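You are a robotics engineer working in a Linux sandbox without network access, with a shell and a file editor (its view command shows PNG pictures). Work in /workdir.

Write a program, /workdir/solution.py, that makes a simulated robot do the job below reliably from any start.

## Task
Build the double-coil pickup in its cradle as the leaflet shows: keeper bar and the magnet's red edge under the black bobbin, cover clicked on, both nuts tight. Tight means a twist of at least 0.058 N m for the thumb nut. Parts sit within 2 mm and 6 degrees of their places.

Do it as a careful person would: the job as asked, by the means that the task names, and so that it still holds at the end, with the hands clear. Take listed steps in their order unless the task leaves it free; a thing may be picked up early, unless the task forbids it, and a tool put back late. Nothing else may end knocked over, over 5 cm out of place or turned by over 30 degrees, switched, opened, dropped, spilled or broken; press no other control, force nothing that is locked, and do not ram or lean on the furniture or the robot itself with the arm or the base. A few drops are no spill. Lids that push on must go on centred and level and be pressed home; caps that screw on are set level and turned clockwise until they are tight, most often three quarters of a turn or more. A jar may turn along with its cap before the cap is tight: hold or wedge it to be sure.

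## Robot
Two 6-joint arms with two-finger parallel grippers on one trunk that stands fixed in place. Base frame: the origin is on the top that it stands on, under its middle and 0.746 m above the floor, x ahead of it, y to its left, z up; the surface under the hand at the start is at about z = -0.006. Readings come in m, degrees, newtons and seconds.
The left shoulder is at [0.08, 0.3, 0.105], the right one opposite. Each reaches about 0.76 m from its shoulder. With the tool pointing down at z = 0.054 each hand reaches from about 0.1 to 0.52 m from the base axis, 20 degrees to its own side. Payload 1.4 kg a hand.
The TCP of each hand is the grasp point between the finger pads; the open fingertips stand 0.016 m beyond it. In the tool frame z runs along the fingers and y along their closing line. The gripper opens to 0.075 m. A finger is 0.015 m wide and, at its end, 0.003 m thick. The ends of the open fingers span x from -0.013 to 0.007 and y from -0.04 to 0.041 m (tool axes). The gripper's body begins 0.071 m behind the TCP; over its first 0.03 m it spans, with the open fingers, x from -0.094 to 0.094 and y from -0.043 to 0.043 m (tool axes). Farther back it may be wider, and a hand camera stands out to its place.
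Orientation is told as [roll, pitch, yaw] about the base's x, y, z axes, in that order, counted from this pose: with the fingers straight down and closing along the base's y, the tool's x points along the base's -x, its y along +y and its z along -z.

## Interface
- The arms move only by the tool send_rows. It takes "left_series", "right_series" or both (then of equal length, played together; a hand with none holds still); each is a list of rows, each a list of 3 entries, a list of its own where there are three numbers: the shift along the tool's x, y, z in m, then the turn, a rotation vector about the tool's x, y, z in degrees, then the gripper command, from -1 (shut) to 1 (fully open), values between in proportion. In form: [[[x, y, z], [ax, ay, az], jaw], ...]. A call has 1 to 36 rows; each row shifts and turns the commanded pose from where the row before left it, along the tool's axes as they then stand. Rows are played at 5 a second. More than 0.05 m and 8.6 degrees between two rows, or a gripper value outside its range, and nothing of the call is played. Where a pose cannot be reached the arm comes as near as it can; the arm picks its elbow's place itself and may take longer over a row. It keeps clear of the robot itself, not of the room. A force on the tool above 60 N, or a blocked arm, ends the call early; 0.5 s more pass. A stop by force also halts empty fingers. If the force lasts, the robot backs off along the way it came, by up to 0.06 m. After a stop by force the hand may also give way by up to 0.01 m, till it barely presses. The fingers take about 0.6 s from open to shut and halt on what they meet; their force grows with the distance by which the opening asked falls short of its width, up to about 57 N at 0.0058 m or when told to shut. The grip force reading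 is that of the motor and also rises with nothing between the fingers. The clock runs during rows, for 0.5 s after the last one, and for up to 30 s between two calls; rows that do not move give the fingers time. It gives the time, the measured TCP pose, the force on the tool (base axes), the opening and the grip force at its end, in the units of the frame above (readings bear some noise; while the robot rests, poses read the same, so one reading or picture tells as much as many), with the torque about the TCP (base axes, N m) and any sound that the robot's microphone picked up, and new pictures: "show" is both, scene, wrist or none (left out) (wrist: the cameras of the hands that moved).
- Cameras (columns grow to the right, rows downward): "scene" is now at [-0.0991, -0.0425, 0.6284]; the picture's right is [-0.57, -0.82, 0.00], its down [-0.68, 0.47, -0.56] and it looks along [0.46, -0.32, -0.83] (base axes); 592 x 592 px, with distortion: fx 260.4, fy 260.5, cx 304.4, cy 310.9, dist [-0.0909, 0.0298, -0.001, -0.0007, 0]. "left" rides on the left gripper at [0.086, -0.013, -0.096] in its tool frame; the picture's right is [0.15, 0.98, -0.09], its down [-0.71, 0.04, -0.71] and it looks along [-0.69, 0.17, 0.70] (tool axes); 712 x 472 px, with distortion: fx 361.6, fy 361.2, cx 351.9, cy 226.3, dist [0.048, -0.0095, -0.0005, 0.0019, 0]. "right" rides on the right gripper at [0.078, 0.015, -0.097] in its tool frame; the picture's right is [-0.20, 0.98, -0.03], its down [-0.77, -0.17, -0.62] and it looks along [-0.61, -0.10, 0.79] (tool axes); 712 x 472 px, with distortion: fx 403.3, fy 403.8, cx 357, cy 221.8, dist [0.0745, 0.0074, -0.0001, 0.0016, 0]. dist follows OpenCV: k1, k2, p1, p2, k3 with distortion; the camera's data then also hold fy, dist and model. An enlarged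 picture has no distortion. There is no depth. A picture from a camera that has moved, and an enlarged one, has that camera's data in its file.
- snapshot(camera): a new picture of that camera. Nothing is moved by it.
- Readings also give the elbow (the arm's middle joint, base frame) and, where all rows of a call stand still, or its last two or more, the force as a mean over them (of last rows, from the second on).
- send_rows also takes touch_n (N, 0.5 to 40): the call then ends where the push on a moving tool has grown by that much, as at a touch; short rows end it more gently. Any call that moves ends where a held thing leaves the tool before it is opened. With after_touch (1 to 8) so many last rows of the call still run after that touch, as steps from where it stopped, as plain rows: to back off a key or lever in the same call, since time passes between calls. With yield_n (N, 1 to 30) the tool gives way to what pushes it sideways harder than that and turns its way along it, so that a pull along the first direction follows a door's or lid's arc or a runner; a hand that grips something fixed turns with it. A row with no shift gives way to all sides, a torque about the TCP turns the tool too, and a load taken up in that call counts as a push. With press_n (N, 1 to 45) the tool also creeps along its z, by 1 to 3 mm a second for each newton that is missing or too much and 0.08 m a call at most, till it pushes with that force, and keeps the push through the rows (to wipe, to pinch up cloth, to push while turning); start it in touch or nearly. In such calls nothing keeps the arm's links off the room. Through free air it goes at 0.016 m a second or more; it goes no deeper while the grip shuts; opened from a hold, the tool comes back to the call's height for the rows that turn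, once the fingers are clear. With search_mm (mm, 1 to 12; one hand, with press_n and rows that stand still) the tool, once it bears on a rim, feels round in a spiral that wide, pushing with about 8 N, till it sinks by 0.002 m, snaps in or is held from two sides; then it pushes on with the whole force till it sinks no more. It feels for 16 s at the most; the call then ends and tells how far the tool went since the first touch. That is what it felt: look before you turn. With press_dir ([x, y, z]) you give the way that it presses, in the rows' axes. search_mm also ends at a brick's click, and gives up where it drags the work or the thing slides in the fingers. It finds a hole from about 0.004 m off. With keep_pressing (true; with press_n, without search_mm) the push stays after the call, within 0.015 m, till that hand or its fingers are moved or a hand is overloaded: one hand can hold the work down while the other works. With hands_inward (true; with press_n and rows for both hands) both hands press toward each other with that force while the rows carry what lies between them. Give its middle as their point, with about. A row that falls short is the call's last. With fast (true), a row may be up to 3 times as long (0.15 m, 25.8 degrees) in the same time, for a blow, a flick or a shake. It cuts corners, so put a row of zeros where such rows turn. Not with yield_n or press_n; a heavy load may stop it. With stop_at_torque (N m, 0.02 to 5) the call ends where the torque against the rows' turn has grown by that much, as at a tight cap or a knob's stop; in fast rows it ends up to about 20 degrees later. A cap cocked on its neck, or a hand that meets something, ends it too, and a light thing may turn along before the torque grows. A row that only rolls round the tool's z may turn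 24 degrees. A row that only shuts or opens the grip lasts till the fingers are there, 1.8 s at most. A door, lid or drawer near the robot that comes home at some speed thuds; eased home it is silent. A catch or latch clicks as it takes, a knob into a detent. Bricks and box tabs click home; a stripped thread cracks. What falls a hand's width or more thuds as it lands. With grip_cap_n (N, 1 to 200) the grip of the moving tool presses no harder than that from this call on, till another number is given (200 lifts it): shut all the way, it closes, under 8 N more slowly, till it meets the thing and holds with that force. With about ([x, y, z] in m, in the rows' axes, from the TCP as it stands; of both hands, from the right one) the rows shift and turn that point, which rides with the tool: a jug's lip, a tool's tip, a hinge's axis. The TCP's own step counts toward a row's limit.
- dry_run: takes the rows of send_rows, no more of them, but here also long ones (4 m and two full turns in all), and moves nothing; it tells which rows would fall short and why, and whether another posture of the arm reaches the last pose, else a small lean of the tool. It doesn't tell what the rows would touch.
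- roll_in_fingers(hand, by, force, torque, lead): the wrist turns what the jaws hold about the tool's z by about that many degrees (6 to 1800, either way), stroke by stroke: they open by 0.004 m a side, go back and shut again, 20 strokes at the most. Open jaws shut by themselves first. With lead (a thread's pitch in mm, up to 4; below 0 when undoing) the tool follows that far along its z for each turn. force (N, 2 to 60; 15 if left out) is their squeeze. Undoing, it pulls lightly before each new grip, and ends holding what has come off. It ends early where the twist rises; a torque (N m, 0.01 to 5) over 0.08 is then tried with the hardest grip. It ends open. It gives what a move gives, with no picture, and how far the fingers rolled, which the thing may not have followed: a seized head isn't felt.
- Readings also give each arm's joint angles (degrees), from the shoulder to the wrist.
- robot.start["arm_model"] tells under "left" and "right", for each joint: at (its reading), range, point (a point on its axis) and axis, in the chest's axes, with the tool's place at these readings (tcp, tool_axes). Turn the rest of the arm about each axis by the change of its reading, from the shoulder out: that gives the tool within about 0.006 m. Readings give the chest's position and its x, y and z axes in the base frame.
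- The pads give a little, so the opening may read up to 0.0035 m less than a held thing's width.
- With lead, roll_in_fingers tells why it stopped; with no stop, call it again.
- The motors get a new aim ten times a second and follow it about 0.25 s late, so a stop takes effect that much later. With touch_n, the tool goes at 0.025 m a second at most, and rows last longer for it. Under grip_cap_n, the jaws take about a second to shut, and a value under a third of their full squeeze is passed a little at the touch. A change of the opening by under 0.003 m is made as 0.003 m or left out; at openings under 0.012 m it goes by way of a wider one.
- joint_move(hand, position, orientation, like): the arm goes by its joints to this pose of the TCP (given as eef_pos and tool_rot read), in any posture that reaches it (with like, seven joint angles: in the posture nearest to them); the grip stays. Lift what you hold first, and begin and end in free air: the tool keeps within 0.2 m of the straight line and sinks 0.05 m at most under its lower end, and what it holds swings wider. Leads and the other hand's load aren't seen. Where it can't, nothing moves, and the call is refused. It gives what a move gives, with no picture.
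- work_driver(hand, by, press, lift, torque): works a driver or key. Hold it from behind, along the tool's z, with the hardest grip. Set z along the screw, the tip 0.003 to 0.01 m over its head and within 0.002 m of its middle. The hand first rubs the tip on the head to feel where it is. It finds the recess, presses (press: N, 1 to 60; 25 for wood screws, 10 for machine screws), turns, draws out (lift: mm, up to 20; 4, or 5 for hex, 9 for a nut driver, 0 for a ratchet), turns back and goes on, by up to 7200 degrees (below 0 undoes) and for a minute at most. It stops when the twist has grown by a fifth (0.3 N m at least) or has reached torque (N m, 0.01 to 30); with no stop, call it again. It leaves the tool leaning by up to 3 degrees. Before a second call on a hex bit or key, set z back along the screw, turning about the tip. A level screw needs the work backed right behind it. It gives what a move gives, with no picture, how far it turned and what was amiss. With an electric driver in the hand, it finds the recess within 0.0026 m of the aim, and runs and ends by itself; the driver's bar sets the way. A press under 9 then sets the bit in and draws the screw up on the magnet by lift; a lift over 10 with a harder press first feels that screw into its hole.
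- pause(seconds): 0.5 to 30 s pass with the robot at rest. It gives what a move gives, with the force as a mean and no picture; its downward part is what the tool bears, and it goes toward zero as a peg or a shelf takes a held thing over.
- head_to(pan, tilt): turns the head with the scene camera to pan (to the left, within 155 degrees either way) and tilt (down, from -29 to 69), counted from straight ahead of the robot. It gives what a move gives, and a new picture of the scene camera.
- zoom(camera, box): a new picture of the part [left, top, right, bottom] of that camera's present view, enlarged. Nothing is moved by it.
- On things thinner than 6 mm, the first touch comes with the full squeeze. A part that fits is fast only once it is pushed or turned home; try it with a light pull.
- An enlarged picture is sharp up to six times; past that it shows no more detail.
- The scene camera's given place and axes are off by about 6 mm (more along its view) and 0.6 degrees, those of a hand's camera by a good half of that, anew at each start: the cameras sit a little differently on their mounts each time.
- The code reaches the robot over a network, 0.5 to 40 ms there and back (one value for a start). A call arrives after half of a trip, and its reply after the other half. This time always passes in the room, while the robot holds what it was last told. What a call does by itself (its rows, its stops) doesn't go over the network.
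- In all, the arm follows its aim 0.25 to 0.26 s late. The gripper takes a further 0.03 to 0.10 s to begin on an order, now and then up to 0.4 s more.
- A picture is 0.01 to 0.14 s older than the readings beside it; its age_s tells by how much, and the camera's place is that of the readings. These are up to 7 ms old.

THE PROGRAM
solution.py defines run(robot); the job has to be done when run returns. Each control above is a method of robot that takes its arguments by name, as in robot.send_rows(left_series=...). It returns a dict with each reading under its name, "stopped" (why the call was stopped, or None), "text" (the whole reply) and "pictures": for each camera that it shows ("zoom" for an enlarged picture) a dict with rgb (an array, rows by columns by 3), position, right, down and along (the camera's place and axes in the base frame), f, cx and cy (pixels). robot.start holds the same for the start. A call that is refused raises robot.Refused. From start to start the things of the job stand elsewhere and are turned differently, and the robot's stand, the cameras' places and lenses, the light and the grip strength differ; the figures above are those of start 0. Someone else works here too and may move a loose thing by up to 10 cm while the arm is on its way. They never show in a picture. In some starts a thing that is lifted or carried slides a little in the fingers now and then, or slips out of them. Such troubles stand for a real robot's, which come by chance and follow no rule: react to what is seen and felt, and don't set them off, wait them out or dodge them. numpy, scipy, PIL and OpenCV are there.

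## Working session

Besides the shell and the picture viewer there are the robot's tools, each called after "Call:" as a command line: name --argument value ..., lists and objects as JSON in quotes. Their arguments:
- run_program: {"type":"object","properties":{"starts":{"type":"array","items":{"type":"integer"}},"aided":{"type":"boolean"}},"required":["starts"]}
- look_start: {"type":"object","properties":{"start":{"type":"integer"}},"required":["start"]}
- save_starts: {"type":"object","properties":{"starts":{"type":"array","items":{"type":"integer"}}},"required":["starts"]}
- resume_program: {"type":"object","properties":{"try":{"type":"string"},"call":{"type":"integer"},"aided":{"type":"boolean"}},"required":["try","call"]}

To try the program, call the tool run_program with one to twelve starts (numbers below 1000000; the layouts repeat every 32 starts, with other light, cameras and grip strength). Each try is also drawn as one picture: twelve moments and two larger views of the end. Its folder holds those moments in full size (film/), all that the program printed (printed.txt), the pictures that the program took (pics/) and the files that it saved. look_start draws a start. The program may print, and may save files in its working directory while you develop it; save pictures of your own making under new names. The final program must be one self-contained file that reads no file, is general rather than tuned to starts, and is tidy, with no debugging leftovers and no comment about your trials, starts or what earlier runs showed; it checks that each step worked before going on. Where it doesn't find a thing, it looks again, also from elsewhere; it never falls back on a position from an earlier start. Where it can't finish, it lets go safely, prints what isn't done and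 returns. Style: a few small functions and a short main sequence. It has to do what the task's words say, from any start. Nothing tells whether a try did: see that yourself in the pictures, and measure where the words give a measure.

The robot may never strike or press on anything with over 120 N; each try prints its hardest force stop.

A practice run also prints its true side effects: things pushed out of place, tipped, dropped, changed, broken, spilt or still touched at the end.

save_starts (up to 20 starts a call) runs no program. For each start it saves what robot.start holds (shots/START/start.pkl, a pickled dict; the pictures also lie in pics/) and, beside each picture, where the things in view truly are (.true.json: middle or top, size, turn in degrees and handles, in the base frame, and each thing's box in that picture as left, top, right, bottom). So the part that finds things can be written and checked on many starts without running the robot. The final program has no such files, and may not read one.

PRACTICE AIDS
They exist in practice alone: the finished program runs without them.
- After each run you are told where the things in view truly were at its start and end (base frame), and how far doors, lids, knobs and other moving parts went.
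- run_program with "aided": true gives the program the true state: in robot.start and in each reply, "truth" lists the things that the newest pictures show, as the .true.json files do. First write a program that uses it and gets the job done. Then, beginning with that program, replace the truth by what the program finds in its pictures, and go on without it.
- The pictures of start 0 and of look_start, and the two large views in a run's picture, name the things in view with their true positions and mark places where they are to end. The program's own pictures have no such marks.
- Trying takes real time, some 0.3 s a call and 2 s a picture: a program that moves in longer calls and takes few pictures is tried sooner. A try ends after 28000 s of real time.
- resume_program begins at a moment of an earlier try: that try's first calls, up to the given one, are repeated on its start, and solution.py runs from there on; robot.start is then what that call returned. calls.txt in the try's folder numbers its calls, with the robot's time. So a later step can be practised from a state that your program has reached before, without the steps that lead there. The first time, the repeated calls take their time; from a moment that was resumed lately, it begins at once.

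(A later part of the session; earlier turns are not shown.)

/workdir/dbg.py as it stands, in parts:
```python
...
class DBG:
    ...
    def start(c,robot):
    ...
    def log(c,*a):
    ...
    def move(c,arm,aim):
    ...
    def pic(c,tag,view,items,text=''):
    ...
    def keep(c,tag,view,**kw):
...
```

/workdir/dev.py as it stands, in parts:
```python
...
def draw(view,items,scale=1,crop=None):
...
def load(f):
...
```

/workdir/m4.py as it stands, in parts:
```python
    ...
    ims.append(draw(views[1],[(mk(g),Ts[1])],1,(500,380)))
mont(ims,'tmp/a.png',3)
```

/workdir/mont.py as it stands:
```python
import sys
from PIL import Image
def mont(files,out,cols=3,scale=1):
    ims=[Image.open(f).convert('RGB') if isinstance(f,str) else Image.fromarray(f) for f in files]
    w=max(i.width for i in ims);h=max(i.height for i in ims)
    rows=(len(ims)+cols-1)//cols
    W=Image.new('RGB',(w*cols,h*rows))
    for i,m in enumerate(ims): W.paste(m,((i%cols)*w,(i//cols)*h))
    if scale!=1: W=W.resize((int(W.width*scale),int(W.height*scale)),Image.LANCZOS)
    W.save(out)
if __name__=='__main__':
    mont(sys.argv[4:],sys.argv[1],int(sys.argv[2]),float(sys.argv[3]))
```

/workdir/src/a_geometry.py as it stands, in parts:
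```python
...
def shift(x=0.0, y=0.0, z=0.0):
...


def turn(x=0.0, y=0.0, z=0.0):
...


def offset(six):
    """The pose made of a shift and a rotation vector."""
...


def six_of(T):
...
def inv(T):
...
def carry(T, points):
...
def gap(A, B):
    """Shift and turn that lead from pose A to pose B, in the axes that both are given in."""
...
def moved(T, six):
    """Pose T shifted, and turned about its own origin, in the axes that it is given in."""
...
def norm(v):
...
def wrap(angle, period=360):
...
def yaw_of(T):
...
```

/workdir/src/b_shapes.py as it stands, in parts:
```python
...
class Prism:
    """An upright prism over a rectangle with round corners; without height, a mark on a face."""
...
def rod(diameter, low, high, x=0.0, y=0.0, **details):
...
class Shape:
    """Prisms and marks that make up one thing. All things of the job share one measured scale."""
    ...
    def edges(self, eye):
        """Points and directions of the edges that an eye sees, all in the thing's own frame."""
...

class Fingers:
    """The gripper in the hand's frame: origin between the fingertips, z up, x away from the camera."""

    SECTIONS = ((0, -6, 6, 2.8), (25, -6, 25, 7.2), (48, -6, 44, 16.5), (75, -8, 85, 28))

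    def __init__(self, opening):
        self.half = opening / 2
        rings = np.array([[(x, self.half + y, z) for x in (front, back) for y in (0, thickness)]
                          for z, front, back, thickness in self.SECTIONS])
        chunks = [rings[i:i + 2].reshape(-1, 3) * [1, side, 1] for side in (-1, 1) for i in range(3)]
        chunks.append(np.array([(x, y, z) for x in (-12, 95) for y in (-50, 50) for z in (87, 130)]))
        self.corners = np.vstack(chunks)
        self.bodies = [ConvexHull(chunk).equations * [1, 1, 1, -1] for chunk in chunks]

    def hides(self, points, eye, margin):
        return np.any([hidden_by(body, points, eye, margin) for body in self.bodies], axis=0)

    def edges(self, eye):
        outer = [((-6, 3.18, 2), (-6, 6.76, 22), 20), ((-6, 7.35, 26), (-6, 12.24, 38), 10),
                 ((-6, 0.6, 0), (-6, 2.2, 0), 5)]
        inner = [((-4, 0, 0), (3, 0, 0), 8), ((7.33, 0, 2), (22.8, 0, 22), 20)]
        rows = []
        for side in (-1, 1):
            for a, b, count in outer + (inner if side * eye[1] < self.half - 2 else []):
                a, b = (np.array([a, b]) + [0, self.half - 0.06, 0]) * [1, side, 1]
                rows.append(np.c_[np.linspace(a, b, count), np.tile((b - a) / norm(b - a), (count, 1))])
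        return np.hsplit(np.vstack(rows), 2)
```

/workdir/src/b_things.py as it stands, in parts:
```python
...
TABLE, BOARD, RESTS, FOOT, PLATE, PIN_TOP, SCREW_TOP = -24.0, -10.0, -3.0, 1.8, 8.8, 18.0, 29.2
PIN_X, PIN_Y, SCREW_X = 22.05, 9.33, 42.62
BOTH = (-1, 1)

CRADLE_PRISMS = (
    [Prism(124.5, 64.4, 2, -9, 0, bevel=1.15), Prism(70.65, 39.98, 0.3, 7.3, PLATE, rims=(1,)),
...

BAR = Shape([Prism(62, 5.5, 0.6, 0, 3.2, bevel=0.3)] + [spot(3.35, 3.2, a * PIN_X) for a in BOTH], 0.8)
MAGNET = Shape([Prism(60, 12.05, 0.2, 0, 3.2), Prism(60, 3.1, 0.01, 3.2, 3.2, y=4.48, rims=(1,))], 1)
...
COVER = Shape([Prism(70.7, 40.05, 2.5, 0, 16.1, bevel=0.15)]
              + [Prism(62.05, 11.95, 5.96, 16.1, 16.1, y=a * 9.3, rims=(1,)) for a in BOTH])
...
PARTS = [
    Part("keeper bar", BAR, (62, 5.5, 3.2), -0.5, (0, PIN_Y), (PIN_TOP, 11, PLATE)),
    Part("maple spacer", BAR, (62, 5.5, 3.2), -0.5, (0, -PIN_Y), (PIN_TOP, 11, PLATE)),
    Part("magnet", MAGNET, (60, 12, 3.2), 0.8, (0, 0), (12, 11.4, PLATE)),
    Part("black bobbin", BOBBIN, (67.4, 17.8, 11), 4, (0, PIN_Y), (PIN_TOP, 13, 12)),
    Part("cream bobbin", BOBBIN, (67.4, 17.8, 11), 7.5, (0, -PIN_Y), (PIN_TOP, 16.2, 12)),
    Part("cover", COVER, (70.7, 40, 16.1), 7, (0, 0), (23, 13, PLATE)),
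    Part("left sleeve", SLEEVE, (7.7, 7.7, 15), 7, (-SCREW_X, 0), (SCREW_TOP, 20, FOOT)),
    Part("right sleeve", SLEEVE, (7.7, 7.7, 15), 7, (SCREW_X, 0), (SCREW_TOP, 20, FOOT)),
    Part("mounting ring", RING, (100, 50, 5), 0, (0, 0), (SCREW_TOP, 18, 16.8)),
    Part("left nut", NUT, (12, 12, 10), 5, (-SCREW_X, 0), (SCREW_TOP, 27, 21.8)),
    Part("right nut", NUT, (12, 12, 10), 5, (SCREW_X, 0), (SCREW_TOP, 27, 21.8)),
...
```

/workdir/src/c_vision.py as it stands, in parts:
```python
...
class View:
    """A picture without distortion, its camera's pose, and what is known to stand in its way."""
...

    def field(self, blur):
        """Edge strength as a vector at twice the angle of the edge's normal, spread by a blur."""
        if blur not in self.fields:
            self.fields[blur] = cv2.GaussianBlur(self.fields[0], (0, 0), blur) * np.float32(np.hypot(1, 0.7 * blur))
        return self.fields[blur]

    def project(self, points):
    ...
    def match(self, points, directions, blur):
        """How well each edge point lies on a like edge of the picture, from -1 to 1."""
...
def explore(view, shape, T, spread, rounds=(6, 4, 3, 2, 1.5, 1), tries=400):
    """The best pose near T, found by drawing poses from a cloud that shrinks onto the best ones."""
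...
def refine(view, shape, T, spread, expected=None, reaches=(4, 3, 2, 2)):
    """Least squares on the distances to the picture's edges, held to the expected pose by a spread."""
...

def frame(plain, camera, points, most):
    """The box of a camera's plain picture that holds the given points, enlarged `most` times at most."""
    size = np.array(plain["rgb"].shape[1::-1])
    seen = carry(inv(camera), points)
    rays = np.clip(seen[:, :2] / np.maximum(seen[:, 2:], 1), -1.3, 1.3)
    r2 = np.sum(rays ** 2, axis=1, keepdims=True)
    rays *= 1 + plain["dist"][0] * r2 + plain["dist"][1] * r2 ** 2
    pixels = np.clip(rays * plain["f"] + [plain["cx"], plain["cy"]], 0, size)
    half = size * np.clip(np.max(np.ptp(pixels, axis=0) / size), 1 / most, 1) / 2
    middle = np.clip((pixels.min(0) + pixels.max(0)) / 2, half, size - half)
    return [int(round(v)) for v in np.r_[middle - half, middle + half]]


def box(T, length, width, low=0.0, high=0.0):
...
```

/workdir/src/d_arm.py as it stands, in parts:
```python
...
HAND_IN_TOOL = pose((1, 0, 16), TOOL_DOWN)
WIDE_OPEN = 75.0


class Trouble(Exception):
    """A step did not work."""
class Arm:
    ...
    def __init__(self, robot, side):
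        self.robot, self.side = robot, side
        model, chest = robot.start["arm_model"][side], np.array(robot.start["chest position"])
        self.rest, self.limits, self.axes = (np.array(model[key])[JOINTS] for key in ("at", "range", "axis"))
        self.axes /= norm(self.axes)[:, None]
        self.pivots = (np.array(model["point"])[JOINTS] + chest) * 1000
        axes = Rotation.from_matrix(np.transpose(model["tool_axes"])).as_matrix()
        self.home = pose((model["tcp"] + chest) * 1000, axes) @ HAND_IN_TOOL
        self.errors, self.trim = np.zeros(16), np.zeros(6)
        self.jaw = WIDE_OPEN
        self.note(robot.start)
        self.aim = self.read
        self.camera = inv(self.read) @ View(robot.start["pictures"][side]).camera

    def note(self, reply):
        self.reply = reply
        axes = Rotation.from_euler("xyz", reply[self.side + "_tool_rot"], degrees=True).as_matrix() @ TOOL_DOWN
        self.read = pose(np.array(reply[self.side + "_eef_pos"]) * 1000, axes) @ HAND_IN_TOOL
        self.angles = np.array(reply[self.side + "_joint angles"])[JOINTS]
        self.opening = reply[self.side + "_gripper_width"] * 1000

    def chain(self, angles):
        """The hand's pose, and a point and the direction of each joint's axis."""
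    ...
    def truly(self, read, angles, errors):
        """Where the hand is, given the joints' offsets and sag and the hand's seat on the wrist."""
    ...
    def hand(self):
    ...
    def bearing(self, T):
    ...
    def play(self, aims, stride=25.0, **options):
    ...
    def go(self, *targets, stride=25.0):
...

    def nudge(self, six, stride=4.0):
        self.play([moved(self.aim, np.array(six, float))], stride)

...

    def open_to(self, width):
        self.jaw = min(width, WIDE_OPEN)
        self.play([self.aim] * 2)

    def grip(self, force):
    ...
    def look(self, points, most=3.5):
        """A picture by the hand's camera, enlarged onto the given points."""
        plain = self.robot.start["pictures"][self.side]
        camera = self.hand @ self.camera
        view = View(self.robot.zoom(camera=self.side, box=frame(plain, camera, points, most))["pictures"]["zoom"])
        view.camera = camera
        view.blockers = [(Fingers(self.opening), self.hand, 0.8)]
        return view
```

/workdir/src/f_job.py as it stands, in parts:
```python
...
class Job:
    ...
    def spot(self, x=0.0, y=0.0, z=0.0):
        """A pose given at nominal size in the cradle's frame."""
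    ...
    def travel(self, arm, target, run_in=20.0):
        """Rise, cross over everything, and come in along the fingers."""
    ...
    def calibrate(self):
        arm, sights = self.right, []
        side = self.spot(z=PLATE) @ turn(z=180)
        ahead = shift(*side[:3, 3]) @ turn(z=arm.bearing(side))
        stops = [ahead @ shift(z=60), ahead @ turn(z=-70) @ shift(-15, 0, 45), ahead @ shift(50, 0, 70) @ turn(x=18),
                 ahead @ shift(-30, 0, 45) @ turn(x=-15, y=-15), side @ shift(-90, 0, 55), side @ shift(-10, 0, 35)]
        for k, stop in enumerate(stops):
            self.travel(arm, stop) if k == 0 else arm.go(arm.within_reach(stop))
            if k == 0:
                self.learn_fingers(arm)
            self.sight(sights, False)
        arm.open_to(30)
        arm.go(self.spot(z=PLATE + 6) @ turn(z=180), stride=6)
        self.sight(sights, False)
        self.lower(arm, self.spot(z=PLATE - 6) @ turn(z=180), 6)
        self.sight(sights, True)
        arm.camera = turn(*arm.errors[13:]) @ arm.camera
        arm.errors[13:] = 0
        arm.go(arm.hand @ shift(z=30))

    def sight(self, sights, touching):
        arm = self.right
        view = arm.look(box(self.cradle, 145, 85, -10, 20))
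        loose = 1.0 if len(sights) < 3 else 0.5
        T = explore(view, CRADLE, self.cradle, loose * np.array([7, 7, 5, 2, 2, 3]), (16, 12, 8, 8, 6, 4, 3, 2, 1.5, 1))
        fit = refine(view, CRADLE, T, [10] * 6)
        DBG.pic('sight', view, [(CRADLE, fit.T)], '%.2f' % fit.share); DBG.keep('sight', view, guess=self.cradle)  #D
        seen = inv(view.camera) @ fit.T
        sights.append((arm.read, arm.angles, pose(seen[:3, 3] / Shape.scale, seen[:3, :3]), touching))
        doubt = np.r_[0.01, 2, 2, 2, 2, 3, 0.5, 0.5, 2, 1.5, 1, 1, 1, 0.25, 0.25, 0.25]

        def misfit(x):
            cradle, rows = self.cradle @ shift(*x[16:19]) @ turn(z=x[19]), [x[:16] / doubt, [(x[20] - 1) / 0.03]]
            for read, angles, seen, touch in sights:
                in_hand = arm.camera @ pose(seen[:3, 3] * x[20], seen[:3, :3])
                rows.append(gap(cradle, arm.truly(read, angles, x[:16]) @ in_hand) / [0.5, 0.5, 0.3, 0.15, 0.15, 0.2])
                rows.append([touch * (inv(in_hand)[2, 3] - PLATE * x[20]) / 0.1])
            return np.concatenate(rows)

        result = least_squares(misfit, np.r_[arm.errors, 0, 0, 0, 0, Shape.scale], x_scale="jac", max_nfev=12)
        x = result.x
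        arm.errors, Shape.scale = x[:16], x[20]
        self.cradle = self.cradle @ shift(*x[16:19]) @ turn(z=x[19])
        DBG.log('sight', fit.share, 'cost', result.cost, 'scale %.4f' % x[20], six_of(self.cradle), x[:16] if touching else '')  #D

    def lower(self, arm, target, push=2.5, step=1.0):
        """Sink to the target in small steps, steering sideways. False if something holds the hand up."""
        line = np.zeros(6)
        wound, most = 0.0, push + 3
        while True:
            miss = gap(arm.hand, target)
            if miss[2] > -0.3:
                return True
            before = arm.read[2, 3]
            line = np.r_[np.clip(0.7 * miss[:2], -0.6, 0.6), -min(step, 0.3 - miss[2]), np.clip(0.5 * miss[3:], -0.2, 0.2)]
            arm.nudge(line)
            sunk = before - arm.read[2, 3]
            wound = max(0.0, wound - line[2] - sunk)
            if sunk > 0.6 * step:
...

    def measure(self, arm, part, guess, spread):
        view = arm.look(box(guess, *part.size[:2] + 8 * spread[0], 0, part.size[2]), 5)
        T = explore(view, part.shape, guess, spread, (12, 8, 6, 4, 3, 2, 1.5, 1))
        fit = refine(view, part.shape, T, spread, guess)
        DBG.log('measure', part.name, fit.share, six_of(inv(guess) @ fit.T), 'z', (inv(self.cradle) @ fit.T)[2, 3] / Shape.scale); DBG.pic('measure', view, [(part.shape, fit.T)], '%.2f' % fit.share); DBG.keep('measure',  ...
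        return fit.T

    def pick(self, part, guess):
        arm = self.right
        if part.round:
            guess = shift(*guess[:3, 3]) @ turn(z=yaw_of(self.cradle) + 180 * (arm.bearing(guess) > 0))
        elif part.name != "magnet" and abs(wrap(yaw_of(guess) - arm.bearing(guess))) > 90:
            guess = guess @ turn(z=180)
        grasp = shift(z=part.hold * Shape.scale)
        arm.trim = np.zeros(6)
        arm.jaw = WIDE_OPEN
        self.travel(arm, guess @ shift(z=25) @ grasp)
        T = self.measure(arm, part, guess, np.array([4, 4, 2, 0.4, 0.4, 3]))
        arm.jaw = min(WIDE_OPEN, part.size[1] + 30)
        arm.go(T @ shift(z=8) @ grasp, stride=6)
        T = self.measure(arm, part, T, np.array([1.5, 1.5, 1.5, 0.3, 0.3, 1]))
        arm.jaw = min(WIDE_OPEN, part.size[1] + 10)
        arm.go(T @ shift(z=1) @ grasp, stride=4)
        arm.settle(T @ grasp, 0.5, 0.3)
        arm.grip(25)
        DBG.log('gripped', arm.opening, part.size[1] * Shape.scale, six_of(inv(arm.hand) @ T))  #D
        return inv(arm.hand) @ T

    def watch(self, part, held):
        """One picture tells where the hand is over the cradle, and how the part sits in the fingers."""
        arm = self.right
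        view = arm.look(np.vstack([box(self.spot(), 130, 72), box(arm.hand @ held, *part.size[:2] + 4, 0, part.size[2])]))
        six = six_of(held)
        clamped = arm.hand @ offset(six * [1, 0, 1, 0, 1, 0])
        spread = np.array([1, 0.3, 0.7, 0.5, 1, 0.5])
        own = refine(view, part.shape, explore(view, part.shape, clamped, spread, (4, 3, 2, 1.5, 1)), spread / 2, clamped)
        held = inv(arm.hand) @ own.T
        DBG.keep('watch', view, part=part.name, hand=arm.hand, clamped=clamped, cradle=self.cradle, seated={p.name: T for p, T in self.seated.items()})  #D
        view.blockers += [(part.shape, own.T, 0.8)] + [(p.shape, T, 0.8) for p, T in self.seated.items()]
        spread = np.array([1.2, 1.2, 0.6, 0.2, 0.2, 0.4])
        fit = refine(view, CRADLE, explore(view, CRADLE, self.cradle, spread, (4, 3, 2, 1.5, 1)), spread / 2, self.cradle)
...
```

```bash
cd /workdir && ./L 23 'sight|true' | tail -2; ./L 23 'step|true' | cut -d' ' -f4-; ./L 9 'sight' | tail -2;  ./L 9 true; ./L 9 step | awk 'NR%4==0' | cut -d' ' -f4-
```

```text
[19 37s] sight 0.85 cost 15.0 scale 1.0053 [257.08 -323.78 11.87 -0. -0. -98.74] 
[31 45s] sight 0.84 cost 28.18 scale 0.9902 [255.59 -324.41 10.81 -0. -0. -98.48] [-0. -1.26 1.63 -0.93 0.5 2.62 1.03 0.23 1.83 -0.24 1.42 -0.18 -0.26 0.22 0.54 -0.03]
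scale 100.18
[-0.37 2.05 24.03 0.33 0.27 -0.05] [-0.01 0.61 0.23 -0.28 -0.08 0.1] lag 2.21 1.4
[-0.77 1.05 22.66 0.24 0.16 0.15] [-0.16 -0.02 0.23 -0.21 -0. -0.11] lag 1.51 3.0
[-0.74 0.84 21.87 0.24 0.16 0.05] [-0.25 -0.09 -0.08 -0.23 0.01 -0.01] lag 1.41 0.9
[-0.09 0.5 20.58 0.24 0.16 0.05] [0.05 0.5 0.37 -0.22 0.03 -0.01] lag 0.81 2.2
[-0.93 0.7 19.78 0.34 0.27 0.15] [-0.14 -0.24 0.27 -0.25 0. -0.15] lag 0.71 1.4
[-1.08 1.17 19.29 0.34 0.27 0.05] [-0.17 -0.3 0.24 -0.26 -0.11 -0.1] lag 0.91 0.8
[-0.71 1.23 18.99 0.44 0.27 -0.05] [-0.08 0.09 0.06 -0.23 -0.07 -0.] lag 1.31 2.1
[-0.71 1.23 19.09 0.44 0.27 -0.05] [-0.08 0.08 -0.02 -0.24 -0.04 -0.01] lag 2.11 1.1
[-0.71 1.23 19.09 0.44 0.27 -0.05] [-0.07 0.09 -0.04 -0.24 -0.05 -0.] lag 2.81 0.8
[-0.5 1.1 17.5 0.34 0.27 -0.05] [-0.05 0.25 -0.06 -0.25 -0.11 0.] lag 1.91 1.9
[-0.48 1.01 17.51 0.34 0.27 -0.05] [0.03 0.27 -0.07 -0.25 -0.12 0.] lag 2.61 0.8
[-1.05 1.55 17.11 0.44 0.27 0.05] [-0.05 -0.17 -0.12 -0.24 -0.02 -0.11] lag 2.91 1.4
[-1.16 1.66 15.24 0.34 0.26 0.05] [-0.03 -0.29 0.16 -0.26 -0.09 -0.16] lag 1.71 1.1
[-0.73 0.24 14.07 0.15 0.16 0.06] [0.19 -0.17 0.06 -0.22 -0. -0.15] lag 1.21 0.2
[-1.13 1.34 13.66 0.34 0.27 0.05] [0.14 -0.29 -0.13 -0.25 -0.07 -0.15] lag 1.51 0.8
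[-1.13 1.34 13.66 0.34 0.27 0.05] [0.14 -0.28 -0.13 -0.28 -0.05 -0.16] lag 2.21 1.3
[-0.82 1.27 12.96 0.34 0.27 -0.05] [0.19 -0.01 0.05 -0.27 -0.06 -0.04] lag 2.21 2.1
[-1.32 0.58 12.38 0.34 0.26 -0.05] [0.37 -0.53 -0.13 -0.25 -0.1 -0.11] lag 2.31 0.7
[-1. -0.22 11.08 0.24 0.27 -0.05] [0.27 -0.45 0.08 -0.29 0.02 -0.14] lag 1.71 1.1
[-1.22 -0.07 11.09 0.24 0.27 -0.05] [0.28 -0.57 0.07 -0.3 -0.03 -0.12] lag 2.41 0.5
[-1.18 0.45 10.59 0.34 0.27 -0.05] [0.32 -0.41 -0.03 -0.25 -0.08 -0.13] lag 2.61 0.3
[-0.76 1.05 9.89 0.44 0.27 -0.15] [0.18 0.13 0.19 -0.23 -0.06 0.01] lag 2.61 1.1
[-0.76 0.93 9.88 0.44 0.27 -0.15] [0.3 0.13 0.2 -0.24 -0.07 0.03] lag 3.31 1.0
[-0.44 0.72 8.71 0.34 0.27 -0.15] [0.43 0.35 0.07 -0.23 0.17 0.02] lag 2.81 2.3
[-0.64 0.79 8.71 0.34 0.27 -0.15] [0.33 0.15 0.06 -0.23 0.14 0.03] lag 3.51 2.6
[-0.16 0.86 8.61 0.34 0.27 -0.15] [0.33 0.69 0.13 -0.24 0.1 0.03] lag 4.11 2.6
[-0.25 0.85 8.53 0.35 0.27 -0.15] [0.33 0.57 0.18 -0.24 0.11 0.03] lag 4.71 5.0
[-0.46 0.83 8.61 0.34 0.27 -0.15] [0.31 0.33 0.15 -0.25 0.1 0.03] lag 5.51 3.3
[-0.45 0.83 8.41 0.34 0.27 -0.15] [0.31 0.35 0.36 -0.27 0.12 0.02] lag 7.31 7.4
[-0.42 0.83 8.32 0.44 0.17 -0.15] [0.33 0.38 0.4 -0.23 0.14 -0.02] lag 9.21 11.8
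[-0.41 0.85 8.33 0.45 0.17 -0.15] [0.32 0.38 0.37 -0.23 0.12 -0.01] lag 11.21 10.6
[-0.35 0.73 8.19 0.75 0.08 -0.15] [0.44 0.41 0.57 -0.22 0.28 -0.01] lag 13.11 12.0
[-0.42 0.71 8.1 0.76 -0.02 -0.25] [0.44 0.32 0.66 -0.29 0.23 0.1] lag 15.01 13.6
[-0.43 0.81 7.9 0.76 -0.02 -0.25] [0.35 0.33 0.79 -0.29 0.12 0.09] lag 16.81 15.8
[-0.41 0.82 7.81 0.76 -0.02 -0.25] [0.34 0.34 0.86 -0.32 0.09 0.09] lag 18.71 18.7
[-0.33 0.82 7.71 0.76 -0.02 -0.25] [0.36 0.41 0.96 -0.38 0.04 0.09] lag 20.61 20.0
[-0.18 0.73 7.51 0.76 -0.12 -0.25] [0.49 0.5 1.13 -0.35 -0.05 0.08] lag 22.41 23.1
[-0.11 0.52 7.04 0.67 -0.22 -0.25] [0.67 0.5 1.61 -0.36 -0.24 0.08] lag 23.91 23.2
[0.15 -0.44 5.48 0.38 -0.33 -0.24] [1.69 0.59 3.12 -0.34 -0.65 0.07] lag 24.32 25.8
[0.22 -0.85 5.1 0.4 -0.63 -0.24] [2.07 0.56 3.57 -0.38 -0.78 0.08] lag 25.92 26.1
[0.77 -1.53 4.54 0.21 -0.74 -0.24] [2.83 0.97 4.13 -0.37 -1.07 0.09] lag 27.32 28.3
[0.7 -1.66 4.33 0.21 -0.84 -0.24] [3. 0.85 4.29 -0.39 -1.16 0.1] lag 29.12 29.2
[0.69 -1.8 4.23 0.42 -0.93 -0.24] [3.14 0.79 4.44 -0.47 -1.14 0.08] lag 31.03 31.3
[0.76 -1.71 4.12 0.42 -0.93 -0.24] [3.05 0.84 4.55 -0.51 -1.19 0.1] lag 32.93 32.3
[0.64 -1.72 4.04 0.43 -1.13 -0.24] [3.06 0.71 4.62 -0.52 -1.27 0.08] lag 34.83 33.2
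[19 36s] sight 0.83 cost 16.09 scale 1.0303 [261.53 -332.61 14.49 -0. -0. -98.38] 
[29 43s] sight 0.82 cost 29.56 scale 1.0118 [259.75 -333.1 13.24 -0. -0. -98.1] [0. -1.42 2.25 -2.13 -0.76 -3.45 1. 0.11 1.96 0.33 1.61 -0.39 -0.41 0.02 0.22 0.]
[2 9s] true scale 102.68
[0.58 0.17 20.06 0.11 -0.01 0.05] [-0.1 0.09 0.14 -0.19 0. -0.] lag -0.25 0.8
[0.52 0.81 17.6 0.2 -0.02 0.05] [0.08 0.17 0.15 -0.16 -0.01 0.01] lag 0.05 0.9
[0.17 0.24 14.64 0.1 -0.01 0.05] [0.09 -0.3 0.14 -0.17 -0.06 -0.01] lag -0.15 1.3
[0.14 -0.12 11.57 0.2 -0. 0.15] [0.44 -0.38 0.37 -0.17 0.02 -0.12] lag -0.45 1.6
[0.51 -0.57 9.31 0.11 -0.01 0.15] [0.17 -0.17 -0.13 -0.17 0.04 -0.08] lag 0.05 1.2
[0.76 -0.24 8.92 0.11 -0.01 0.05] [0.18 0.16 0.02 -0.17 -0.06 0.01] lag 2.45 3.3
[0.86 -0.23 8.82 0.11 -0.01 0.05] [0.19 0.26 0.11 -0.2 -0.07 0.01] lag 5.15 6.3
[0.9 -0.12 8.24 0.59 -0.13 -0.05] [0.09 0.33 0.71 -0.28 0.14 0.12] lag 12.55 15.3
[1.02 -0.3 7.74 0.68 -0.34 -0.05] [0.34 0.41 1.17 -0.32 -0.03 0.11] lag 20.06 21.8
[1.76 -2.53 4.95 0.18 -0.5 -0.06] [2.69 0.84 3.93 -0.37 -0.89 0.15] lag 25.26 26.9
[1.75 -2.64 4.46 0.36 -0.71 -0.06] [2.84 0.75 4.42 -0.52 -1.16 0.12] lag 32.77 35.0
```

```bash
cd /workdir && cat > t1.py <<'E'
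exec(open('dev.py').read())
ims=[]
for f in ['runs/010_start23/dbg/%s.pkl'%k for k in ('0009_sight','0019_sight','0031_sight','0037_measure','0151_measure','0146_measure','0142_watch')]+sorted(glob.glob('runs/013_start9/dbg/*sight.pkl'))[-3:]:
    v,d=load(f);F,H,_=v.blockers[0];v.blockers=[]
    best=[]
    for dw in np.arange(-2,2.01,.2):
        G=Fingers(2*F.half+dw);P,D=v.edges(G,H)
        if len(P)<8: break
        ft=refine(v,G,H,[.001,1,.001,.001,.001,.001],reaches=(3,2))
        best.append((v.match(carry(ft.T,P),D@ft.T[:3,:3].T,1).mean(),dw,six_of(inv(H)@ft.T)[1],len(P)))
    if best:print(f[-16:],round(2*F.half,1),np.array(max(best)))
v,d=load(sorted(glob.glob('runs/013_start9/dbg/*sight.pkl'))[-1]);F,H,_=v.blockers[0];v.blockers=[]
im=draw(v,[(F,H)],5);c=(v.project(H[:3,3])*5).astype(int);im=im[max(0,c[1]-350):c[1]+350,max(0,c[0]-600):c[0]+600]
cv2.imwrite('tmp/a.png',(255*(im[...,::-1]/255)**.6).astype(np.uint8))
E
python3 t1.py
```

```text
g/0009_sight.pkl 75.0 [ 0.72 -0.   -0.01 94.  ]
g/0019_sight.pkl 75.0 [  0.75  -0.    -0.01 126.  ]
g/0031_sight.pkl 30.2 [ 0.58 -0.    0.05 98.  ]
0037_measure.pkl 35.6 [ 0.58 -0.    0.06 87.  ]
0151_measure.pkl 44.5 [ 0.63 -0.2   0.05 82.  ]
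0146_measure.pkl 74.5 [ 0.63 -0.    0.02 34.  ]
g/0142_watch.pkl 4.4 [ 0.37 -0.   -0.01 96.  ]
g/0016_sight.pkl 74.9 [  0.8   -0.    -0.02 117.  ]
g/0019_sight.pkl 29.5 [ 0.58 -0.2  -0.14 98.  ]
g/0029_sight.pkl 29.5 [ 0.64 -0.   -0.05 98.  ]
```

View /workdir/tmp/a.png

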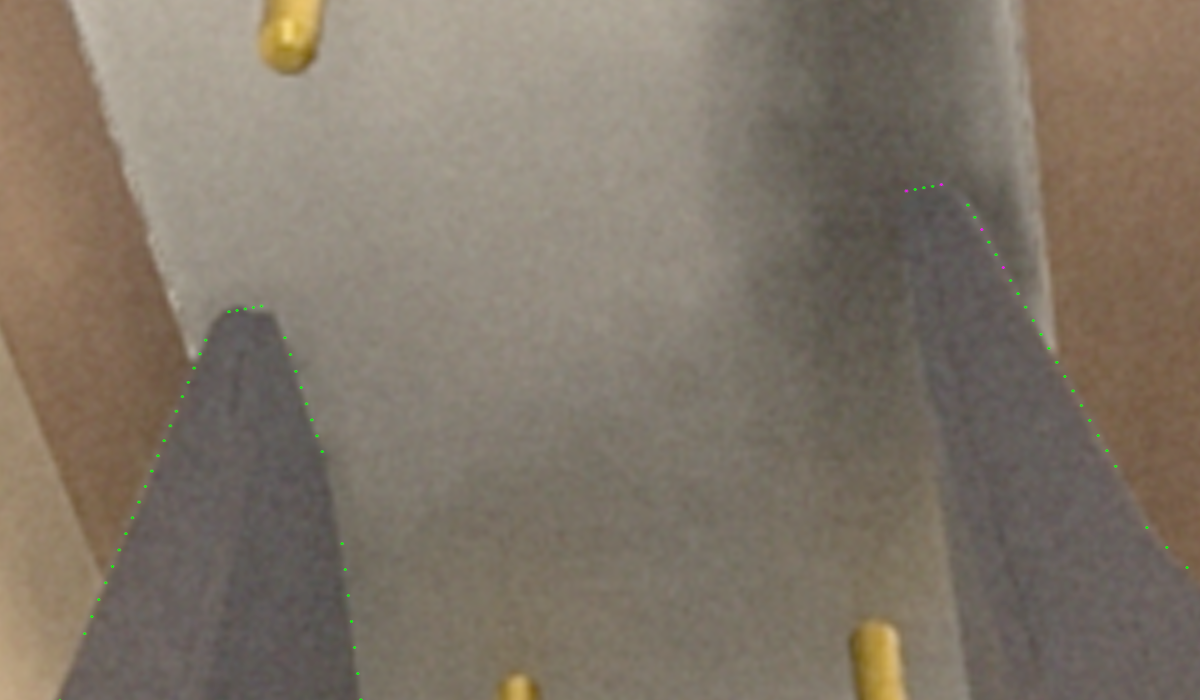

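```bash
cd /workdir
python3 - <<'E'
import re
p='src/b_shapes.py';s=open(p).read()
s=s.replace('''class Fingers:
''','''class Group:
    """Several things, each with its pose, seen as one."""

    def __init__(self, members):
        self.members = members

    def hides(self, points, eye, margin):
        return np.any([shape.hides(carry(inv(T), points), carry(inv(T), eye), margin) for shape, T in self.members], 0)

    def edges(self, eye):
        rows = []
        for shape, T in self.members:
            points, directions = shape.edges(carry(inv(T), eye))
            rows.append(np.c_[carry(T, points), directions @ T[:3, :3].T])
        rows = np.vstack(rows)
        return np.hsplit(rows[~self.hides(rows[:, :3], eye, -0.25)], 2)


class Fingers:
''')
s=s.replace('''(75, -8, 85, 28))
''','''(75, -8, 85, 28))
    UNSEEN_TIP = 1.45
''')
s=s.replace("rings = np.array([[(x, self.half + y, z) for","rings = np.array([[(x, self.half + y, z + self.UNSEEN_TIP) for")
s=s.replace("[0, self.half - 0.06, 0])","[0, self.half - 0.06, self.UNSEEN_TIP])")
open(p,'w').write(s)
p='src/b_things.py';s=open(p).read()
a=s.index('CRADLE_PRISMS = (');b=s.index('BAR = Shape')
s=s[:a]+'''BASE_PRISMS = ([Prism(70.65, 39.98, 0.3, 7.3, PLATE, rims=(1,)), Prism(95, 12.7, 0.3, 0, FOOT, rims=(1,))]
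               + [rod(3, FOOT, SCREW_TOP, a * SCREW_X, rims=(1,), bevel=0.6) for a in BOTH]
               + [rod(2.3, PLATE, PIN_TOP, a * PIN_X, b * PIN_Y, rims=(1,), bevel=0.6) for a in BOTH for b in BOTH]
               + [Prism(12.7, 6.8, 0.2, 0, 4.2, a * 43.7, b * 10.5, rims=()) for a in BOTH for b in BOTH])
CRADLE_PRISMS = BASE_PRISMS + [Prism(124.5, 64.4, 2, -9, 0, bevel=1.15)]
BASE, CRADLE = Shape(BASE_PRISMS, 1), Shape(CRADLE_PRISMS)
WORK_BOARD = Shape([Prism(560, 200, 8, TABLE, BOARD, bevel=1.5)] + CRADLE_PRISMS, 4)

'''+s[b:]
s=s.replace('(60, 12, 3.2), 0.8, (0, 0), (12, 11.4, PLATE)','(60, 12, 3.2), -0.3, (0, 0), (12, 11.4, PLATE)')
s=s.replace('(62, 5.5, 3.2), -0.5,','(62, 5.5, 3.2), -1.5,').replace('(PIN_TOP, 11, PLATE)','(PIN_TOP, 11.5, PLATE)')
s=s.replace('11), 4, (0, PIN_Y)','11), 2.5, (0, PIN_Y)').replace('7.5, (0, -PIN_Y), (PIN_TOP, 16.2, 12)','7, (0, -PIN_Y), (PIN_TOP, 16.4, 12)')
s=s.replace('16.1), 7,','16.1), 5,').replace('15), 7,','15), 6,').replace('(SCREW_TOP, 20, FOOT)','(SCREW_TOP, 21, FOOT)').replace('(100, 50, 5), 0,','(100, 50, 5), -1.5,')
s=s.replace('(12, 12, 10), 5,','(12, 12, 10), 4,').replace('(SCREW_TOP, 27, 21.8)','(SCREW_TOP, 22, 21.8)')
open(p,'w').write(s)
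p='src/d_arm.py';s=open(p).read()
s=s.replace('''        self.camera = inv(self.read) @ View(robot.start["pictures"][side]).camera
''','''        self.plain = robot.start["pictures"][side]
        self.camera = inv(self.read) @ View(self.plain).camera
''')
s=s.replace('''"_gripper_width"] * 1000
''','''"_gripper_width"] * 1000
        self.push = reply[self.side + "_contact_force"][2]
''')
a=s.index('    def nudge(');b=s.index('    def open_to')
s=s[:a]+'''    def nudge(self, six):
        self.play([moved(self.aim, np.array(six, float))] * 3, 4.0)

    def steer(self, target, rise):
        """One small step up or down, correcting the hand's place and turn toward the target."""
        miss = gap(self.hand, target)
        self.nudge(np.r_[0.7 * miss[:2], rise, 0.5 * miss[3:]])

    def settle(self, target, within=0.6, height=0.5):
        """Creep on against the joints' friction until the hand is at the target or stands on something."""
        for k in range(14):
            miss = gap(self.hand, target)
            rise = 0.0 if self.push > TOUCH and miss[2] < 0 else miss[2]
            if norm(miss[:2]) < within and abs(rise) < height and norm(miss[3:]) < within:
                break
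            self.steer(target, 0.8 * rise)
        DBG.log('settle', k, miss[:3])  #D

    def sink(self, target, push=TOUCH, step=1.2):
        """Go down to the target in small steps. False if something holds the hand up before."""
        for _ in range(60):
            left = self.hand[2, 3] - target[2, 3]
            if left < 0.3 or self.push > push:
                break
            self.steer(target, -min(step, left + 0.2))
        return left < 0.3

'''+s[b:]
s=s.replace('''        plain = self.robot.start["pictures"][self.side]
        camera = self.hand @ self.camera
        view = View(self.robot.zoom(camera=self.side, box=frame(plain, camera, points, most))["pictures"]["zoom"])
''','''        camera = self.hand @ self.camera
        view = View(self.robot.zoom(camera=self.side, box=frame(self.plain, camera, points, most))["pictures"]["zoom"])
''')
s=s.replace("WIDE_OPEN = 75.0\n","WIDE_OPEN = 75.0\nTOUCH = 4.0\n")
open(p,'w').write(s)
p='src/f_job.py';s=open(p).read()
s=s.replace("self.lower(arm, self.spot(z=PLATE - 6) @ turn(z=180), 6)","arm.sink(self.spot(z=PLATE - 6) @ turn(z=180), TOUCH + 2)")
s=s.replace('''        fit = refine(view, CRADLE, T, [10] * 6)
''','''        fit = refine(view, CRADLE, T, [10] * 6)
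        if touching:
            fit = locate(view, BASE, fit.T, [0.5, 0.5, 0.1, 0.05, 0.05, 0.5])
''')
s=s[:s.index('    def lower(')]+'''    def measure(self, arm, part, guess, spread):
        view = arm.look(box(guess, *part.size[:2] + 8 * spread[0], 0, part.size[2]), 5)
        fit = locate(view, part.shape, guess, spread)
        DBG.log('measure', part.name, fit.share, six_of(inv(guess) @ fit.T), 'z', (inv(self.cradle) @ fit.T)[2, 3] / Shape.scale); DBG.pic('measure', view, [(part.shape, fit.T)], '%.2f' % fit.share); DBG.keep('measure', view, guess=guess, part=part.name, fit=fit.T)  #D
        return fit.T

    def pick(self, part, guess):
        arm = self.right
        if part.round:
            guess = shift(*guess[:3, 3]) @ turn(z=arm.bearing(guess))
        elif part.name != "magnet" and abs(wrap(yaw_of(guess) - arm.bearing(guess))) > 90:
            guess = guess @ turn(z=180)
        grasp = shift(z=part.hold * Shape.scale)
        arm.trim = np.zeros(6)
        arm.jaw = WIDE_OPEN
        self.travel(arm, guess @ shift(z=25) @ grasp)
        T = self.measure(arm, part, guess, np.array([4, 4, 2, 0.4, 0.4, 3]))
        arm.jaw = min(WIDE_OPEN, part.size[1] + 30)
        arm.go(T @ shift(z=8) @ grasp, stride=6)
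        T = self.measure(arm, part, T, np.array([1.5, 1.5, 1.5, 0.3, 0.3, 1]))
        arm.jaw = min(WIDE_OPEN, part.size[1] + 10)
        arm.sink(T @ grasp, step=3)
        arm.settle(T @ grasp, 0.8, 0.35)
        arm.grip(25)
        DBG.log('gripped', arm.opening, part.size[1] * Shape.scale, six_of(inv(arm.hand) @ T))  #D
        return inv(grasp @ offset(six_of(inv(T @ grasp) @ arm.hand) * [1, 0, 1, 0, 1, 0]))

    def built(self):
        return Group([(BASE, np.eye(4))] + [(part.shape, T) for part, T in self.seated.items()])

    def register(self, view):
        """Correct the hand's pose, and the view's, by where the work is seen."""
        arm, built = self.right, self.built()
        fit = locate(view, built, self.cradle, [1.2, 1.2, 0.6, 0.15, 0.15, 0.5])
        DBG.pic('work', view, [(built, fit.T)] + [b[:2] for b in view.blockers[1:]], '%.2f' % fit.share)  #D
        view.move(self.cradle @ inv(fit.T))
        arm.trim = gap(arm.truly(arm.read, arm.angles, arm.errors), view.camera @ inv(arm.camera))
        return fit

    def watch(self, part, held):
        """One picture tells how the part sits in the fingers, and where the hand is over the work."""
        arm = self.right
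        view = arm.look(np.vstack([box(self.spot(), 104, 50, 0, 25), box(arm.hand @ held, *part.size[:2] + 4, 0, part.size[2])]))
        DBG.keep('watch', view, part=part.name, hand=arm.hand, held=held, cradle=self.cradle, seated={p.name: T for p, T in self.seated.items()})  #D
        own = locate(view, part.shape, arm.hand @ held, [1, 0.3, 0.5, 0.4, 1, 0.4])
        held = inv(arm.hand) @ own.T
        view.blockers.append((part.shape, own.T, 0.8))
        fit = self.register(view)
        DBG.log('watch', own.share, 'held', six_of(held).round(1), fit.share, fit.count, 'trim', arm.trim[:3].round(1), 'off', six_of(inv(self.spot(*part.at) @ turn(z=180)) @ arm.hand @ held).round(1), 'F', arm.push)  #D
        return held

    def insert(self, part, gripped):
        arm, held, rubs = self.right, gripped, 0
        seat = lambda z: self.spot(*part.at, z) @ turn(z=180)
        self.travel(arm, seat(part.entry + 5) @ inv(held))
        for _ in range(30):
            held = self.watch(part, gripped)
            off = six_of(inv(seat(part.entry)) @ arm.hand @ held)
            if off[2] < -1.0 and norm(off[:2]) < 1.5:
                break
            if part.shape is MAGNET and arm.push > TOUCH and abs(off[1]) < 0.3 and abs(off[0]) < 0.8:
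                break
            if off[2] > 2.5 or norm(off[:2]) > 2.2:
                arm.settle(seat(part.entry + 1.5) @ inv(held), 0.5, 0.7)
            elif arm.push < TOUCH:
                arm.sink(seat(part.entry - 2) @ inv(held))
            else:
                rubs += 1
                aside = turn(z=137.5 * rubs) @ shift(0.25 * np.sqrt(rubs - 1)) @ turn(z=-137.5 * rubs)
                for _ in range(2):
                    arm.steer(seat(part.entry) @ aside @ inv(held), np.clip(0.5 * (arm.push - TOUCH - 0.5), -1, 1))
        else:
            raise Trouble("the " + part.name + " does not go on")
        sunk = arm.sink(seat(part.release) @ inv(held), 10, 2)
        DBG.log('SUNK', part.name, sunk, 'rubs', rubs)  #D
        return self.watch(part, gripped)

    def release(self, part):
        arm = self.right
        arm.open_to(arm.opening + 8)
        arm.go(arm.hand @ shift(z=20), stride=8)

    def inspect(self, part):
        arm = self.right
        arm.jaw = WIDE_OPEN
        arm.go(self.spot(z=44) @ turn(z=180))
        view = arm.look(box(self.spot(), 112, 60, 0, 30))
        DBG.keep('inspect', view, part=part.name, cradle=self.cradle, seated={p.name: T for p, T in self.seated.items()})  #D
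        seat = self.spot(*part.at, part.seat)
        view.blockers.append((part.shape, seat, 1.0))
        self.register(view)
        view.blockers[-1] = (self.built(), self.cradle, -0.5)
        fit = locate(view, part.shape, seat, [1, 1, 1.5, 2, 2, 1])
        DBG.log('INSPECT', part.name, fit.share, six_of(inv(seat) @ fit.T)); DBG.pic('inspect', view, [(part.shape, fit.T)], '%.2f' % fit.share)  #D
        return inv(self.cradle) @ fit.T

    def press(self, part, force):
        arm = self.right
        top = self.spot(*part.at, part.seat + part.size[2]) @ turn(z=180)
        arm.open_to(32 * Shape.scale if part.shape is COVER else 0)
        arm.go(top @ shift(z=8), stride=8)
        arm.settle(top @ shift(z=6), 0.7, 1.5)
        arm.sink(top @ shift(z=-3), step=2)
        arm.sink(top @ shift(z=-12), force, 4)
        arm.go(top @ shift(z=15), stride=8)


'''
open(p,'w').write(s)
p='src/c_vision.py';s=open(p).read()
s=s.replace('''    def field(self, blur):''','''    def move(self, correction):
        self.camera = correction @ self.camera
        self.blockers = [(shape, correction @ T, margin) for shape, T, margin in self.blockers]

    def field(self, blur):''')
s=s.replace('''def frame(plain''','''def locate(view, shape, guess, spread):
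    """Fit a model that is expected at a pose, give or take a spread of shifts and turns."""
    spread = np.array(spread, float)
    pixels = spread[:3].max() * view.focal[0] / norm(guess[:3, 3] - view.camera[:3, 3])
    rounds = [blur for blur in (16, 12, 8, 6, 4, 3, 2, 1.5, 1) if blur <= max(3, 0.5 * pixels)]
    return refine(view, shape, explore(view, shape, guess, spread, rounds), spread / 2, guess)


def frame(plain''')
open(p,'w').write(s)
E
cat >> dbg.py <<'E'
    @classmethod
    def save(c,job,tag):
        d={k:v for k,v in vars(job).items() if k not in('robot','right','left','scene')}
        d={k:({p.name:T for p,T in v.items()} if isinstance(v,dict) else v) for k,v in d.items()}
        arms={s:{k:v for k,v in vars(getattr(job,s)).items() if k not in('robot','reply')} for s in('right','left')}
        pickle.dump((d,arms,Shape.scale,c.calls,c.truth,job.robot.start),open(f'state_{tag.replace(" ","_")}.pkl','wb'));c.log('SAVED',tag)
    @classmethod
    def restore(c,robot,f):
        d,arms,scale,c.calls,truth,start=pickle.load(open(f,'rb'));c.truth={**truth,**c.truth};robot.start=start;job=Job(robot);by={p.name:p for p in PARTS};Shape.scale=scale
        for k,v in d.items():setattr(job,k,{by[n]:T for n,T in v.items()} if isinstance(v,dict) else v)
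        for s in arms:vars(getattr(job,s)).update(arms[s])
        return job
E
cat > e.py <<'E'
NAMES={'keeper bar':'steel keeper bar','magnet':'bar magnet','cover':'pickup cover','left sleeve':'height sleeve','right sleeve':'height sleeve','left nut':'thumb nut','right nut':'thumb nut'}
def run(robot):
    robot=DBG.start(robot);job=Job(robot);a=job.right
    def at(arm,az,r,z): return shift(*arm.pivots[0,:2])@turn(z=az)@shift(r,0,z)
    a.go(at(a,-100,280,110));robot.head_to(pan=-25,tilt=58);truth=dict(DBG.truth)
    a.go(at(a,-55,330,120));robot.snapshot(camera='right');truth={**truth,**DBG.truth}
    def tp(t): return shift(t['centre'][0]*1000,t['centre'][1]*1000,t['foot_top_z'][0]*1000)@turn(z=t['yaw'])
    C=job.cradle=tp(truth['pickup base plate'][0]);DBG.log('true scale',truth['humbucker work board'][0]['size'][0]/.56*100,list(truth))
    job.calibrate()
    for p in PARTS[:10]:
        DBG.save(job,p.name)
        t=truth[NAMES.get(p.name,p.name)][-1 if 'right' in p.name else 0]
        g=job.cradle@inv(C)@tp(t)
        if p.name=='magnet':g=g@turn(z=180*(abs(wrap(yaw_of(g)-a.bearing(g)))>90));MAGNET.rims=Shape([Prism(60,12.05,.2,0,3.2)],1).rims
        held=job.pick(p,g);job.insert(p,held)
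        if 'nut' in p.name: break
        job.release(p);T=job.inspect(p)
        if p.name=='cover': job.press(p,42);T=job.inspect(p)
        job.seated[p]=T
    DBG.save(job,'end')
E
python3 build.py dev e.py
```

```text
861 lines
```

Call:
run_program --starts '[23]' --aided true

```text
start 23: the program crashed; ended at 306 s after 291 calls; force stops 0; side effects: hb bobbin black is still touched; hb bobbin cream is still touched; picture: runs/014_start23/film.png
truly, at the start (base frame, m): maple spacer middle [0.225, -0.188, 0.015], turned -85.0 degrees; steel keeper bar middle [0.278, -0.199, 0.015], turned 77.0 degrees; bar magnet middle [0.333, -0.207, 0.015], turned 83.0 degrees; black bobbin middle [0.205, -0.071, 0.013], turned -137.0 degrees; cream bobbin middle [0.352, -0.102, 0.013], turned 48.0 degrees; mounting ring middle [0.198, -0.462, 0.016], turned -87.0 degrees; pickup cover middle [0.31, -0.385, 0.015], turned 59.0 degrees; alloy jig middle [0.352, 0.257, 0.017], turned -99.0 degrees; control plate work board middle [0.352, 0.257, 0.007], turned -99.0 degrees; double-coil pickup leaflet middle [0.532, -0.335, 0.125], turned -90.0 degrees; green tone pot middle [0.321, 0.409, 0.03], turned -99.0 degrees; pickup base plate middle [0.26, -0.325, 0.031], turned -99.0 degrees; humbucker work board middle [0.26, -0.325, 0.008], turned -99.0 degrees; brass control plate middle [0.435, 0.451, 0.016], turned -99.0 degrees; blue volume pot middle [0.329, 0.462, 0.03], turned -99.0 degrees; control plate leaflet middle [0.603, 0.218, 0.125], turned -99.0 degrees
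truly, at the end (base frame, m): maple spacer middle [0.251, -0.324, 0.027], turned -99.0 degrees; bar magnet middle [0.261, -0.326, 0.027], turned 80.0 degrees; black bobbin middle [0.269, -0.328, 0.034], turned -99.0 degrees; cream bobbin middle [0.251, -0.325, 0.041], turned 81.0 degrees; mounting ring middle [0.198, -0.462, 0.016], turned -87.0 degrees; pickup cover middle [0.31, -0.385, 0.015], turned 59.0 degrees; pickup base plate middle [0.26, -0.326, 0.031], turned -99.0 degrees; humbucker work board middle [0.26, -0.325, 0.008], turned -99.0 degrees; alloy jig middle [0.352, 0.257, 0.017], turned -99.0 degrees; control plate work board middle [0.352, 0.257, 0.007], turned -99.0 degrees; green tone pot middle [0.321, 0.409, 0.03], turned -99.0 degrees; brass control plate middle [0.435, 0.451, 0.016], turned -99.0 degrees; blue volume pot middle [0.329, 0.462, 0.03], turned -99.0 degrees; control plate leaflet middle [0.603, 0.218, 0.125], turned -99.0 degrees; large ring nut middle [0.284, 0.122, 0.018], turned -99.0 degrees; black dome knob middle [0.366, 0.078, 0.024], turned -99.0 degrees
Traceback (most recent call last):
  File "solution.py", line 856, in run
    held=job.pick(p,g);job.insert(p,held)
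                       ~~~~~~~~~~^^^^^^^^
  File "solution.py", line 748, in insert
    raise Trouble("the " + part.name + " does not go on")
<run_path>.Trouble: the cream bobbin does not go on
```

```bash
cd /workdir && ./L 23 'true|TEXT|SUNK|INSP|gripped|measure' 150;./L 23 sight | tail -2
```

```text
[4 13s] TEXT snapshot taken
[4 13s] true scale 100.18 ['maple spacer', 'steel keeper bar', 'bar magnet', 'black bobbin', 'cream bobbin', 'mounting ring', 'pickup cover', 'alloy j
[36 56s] measure keeper bar 0.83 [0.51 -0.92 1.3 -0.02 -0.09 -0.33] z -1.69
[38 57s] measure keeper bar 0.8 [-0.26 0.19 0.56 -0.02 -0.05 0.1] z -1.14
[42 63s] gripped 4.4 5.51 [0.22 0.51 1.36 0.15 0.14 0.07]
[53 75s] SUNK keeper bar True rubs 0
[58 79s] INSPECT keeper bar 0.85 [-0.24 -0.2 0.26 -0.39 -0.02 -0.2]
[61 83s] measure maple spacer 0.75 [0.93 -0.01 1.96 -0.01 -0.08 -0.52] z -1.04
[63 85s] measure maple spacer 0.88 [-0.71 0.38 0.16 -0.03 -0.07 -0.16] z -0.88
[72 96s] gripped 4.4 5.51 [-1.68 -0.13 -0.04 0.34 0.24 -0.27]
[88 113s] SUNK maple spacer True rubs 0
[93 116s] INSPECT maple spacer 0.98 [-0.17 -0.01 -0.11 2.09 0.43 0.01]
[96 121s] measure magnet 0.73 [0.25 -0.47 1.35 -0.05 -0.15 -0.31] z -1.65
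[98 122s] measure magnet 0.84 [0.48 0.46 0.29 -0.03 -0.12 -0.02] z -1.36
[102 127s] gripped 11.1 12.03 [0.86 -0.23 1.35 -0.04 -0.16 -0.03]
[158 179s] SUNK magnet False rubs 8
[163 183s] INSPECT magnet 0.87 [0.09 0.36 -0.47 -0.04 0.45 0.02]
[166 189s] measure black bobbin 0.88 [1.03 0.63 3.47 0.26 -0.21 0.3] z -6.51
[168 190s] measure black bobbin 0.82 [0.07 0.02 0.18 0.05 -0.09 0.11] z -6.33
[172 196s] gripped 17.0 17.85 [0.51 -0.29 -1.01 -0.02 -0.05 -0.1]
[184 210s] SUNK black bobbin True rubs 0
[189 214s] INSPECT black bobbin 0.93 [0.13 -0.18 -0.14 0.28 0.36 0.01]
[192 219s] measure cream bobbin 0.87 [1.01 -0.09 2.39 0.29 -0.23 0.32] z -7.59
[194 221s] measure cream bobbin 0.8 [-1.28 -0.9 -0.55 0.18 0. -0.18] z -8.15
[200 228s] gripped 16.8 17.85 [0.38 0.23 -4.98 -0. 0.05 0.04]
[21 39s] sight 0.84 cost 13.86 scale 1.0059 [257.06 -323.55 13.88 -0. -0. -98.86] 
[32 50s] sight 0.79 cost 15.96 scale 1.0027 [256.88 -323.77 14.27 -0. -0. -98.84] [0. -0.72 0.96 -0.13 0.45 3.03 0.34 -0.08 2.12 -0.74 0.53 0.07 0.09 0.13 0.56 -0.02]
```

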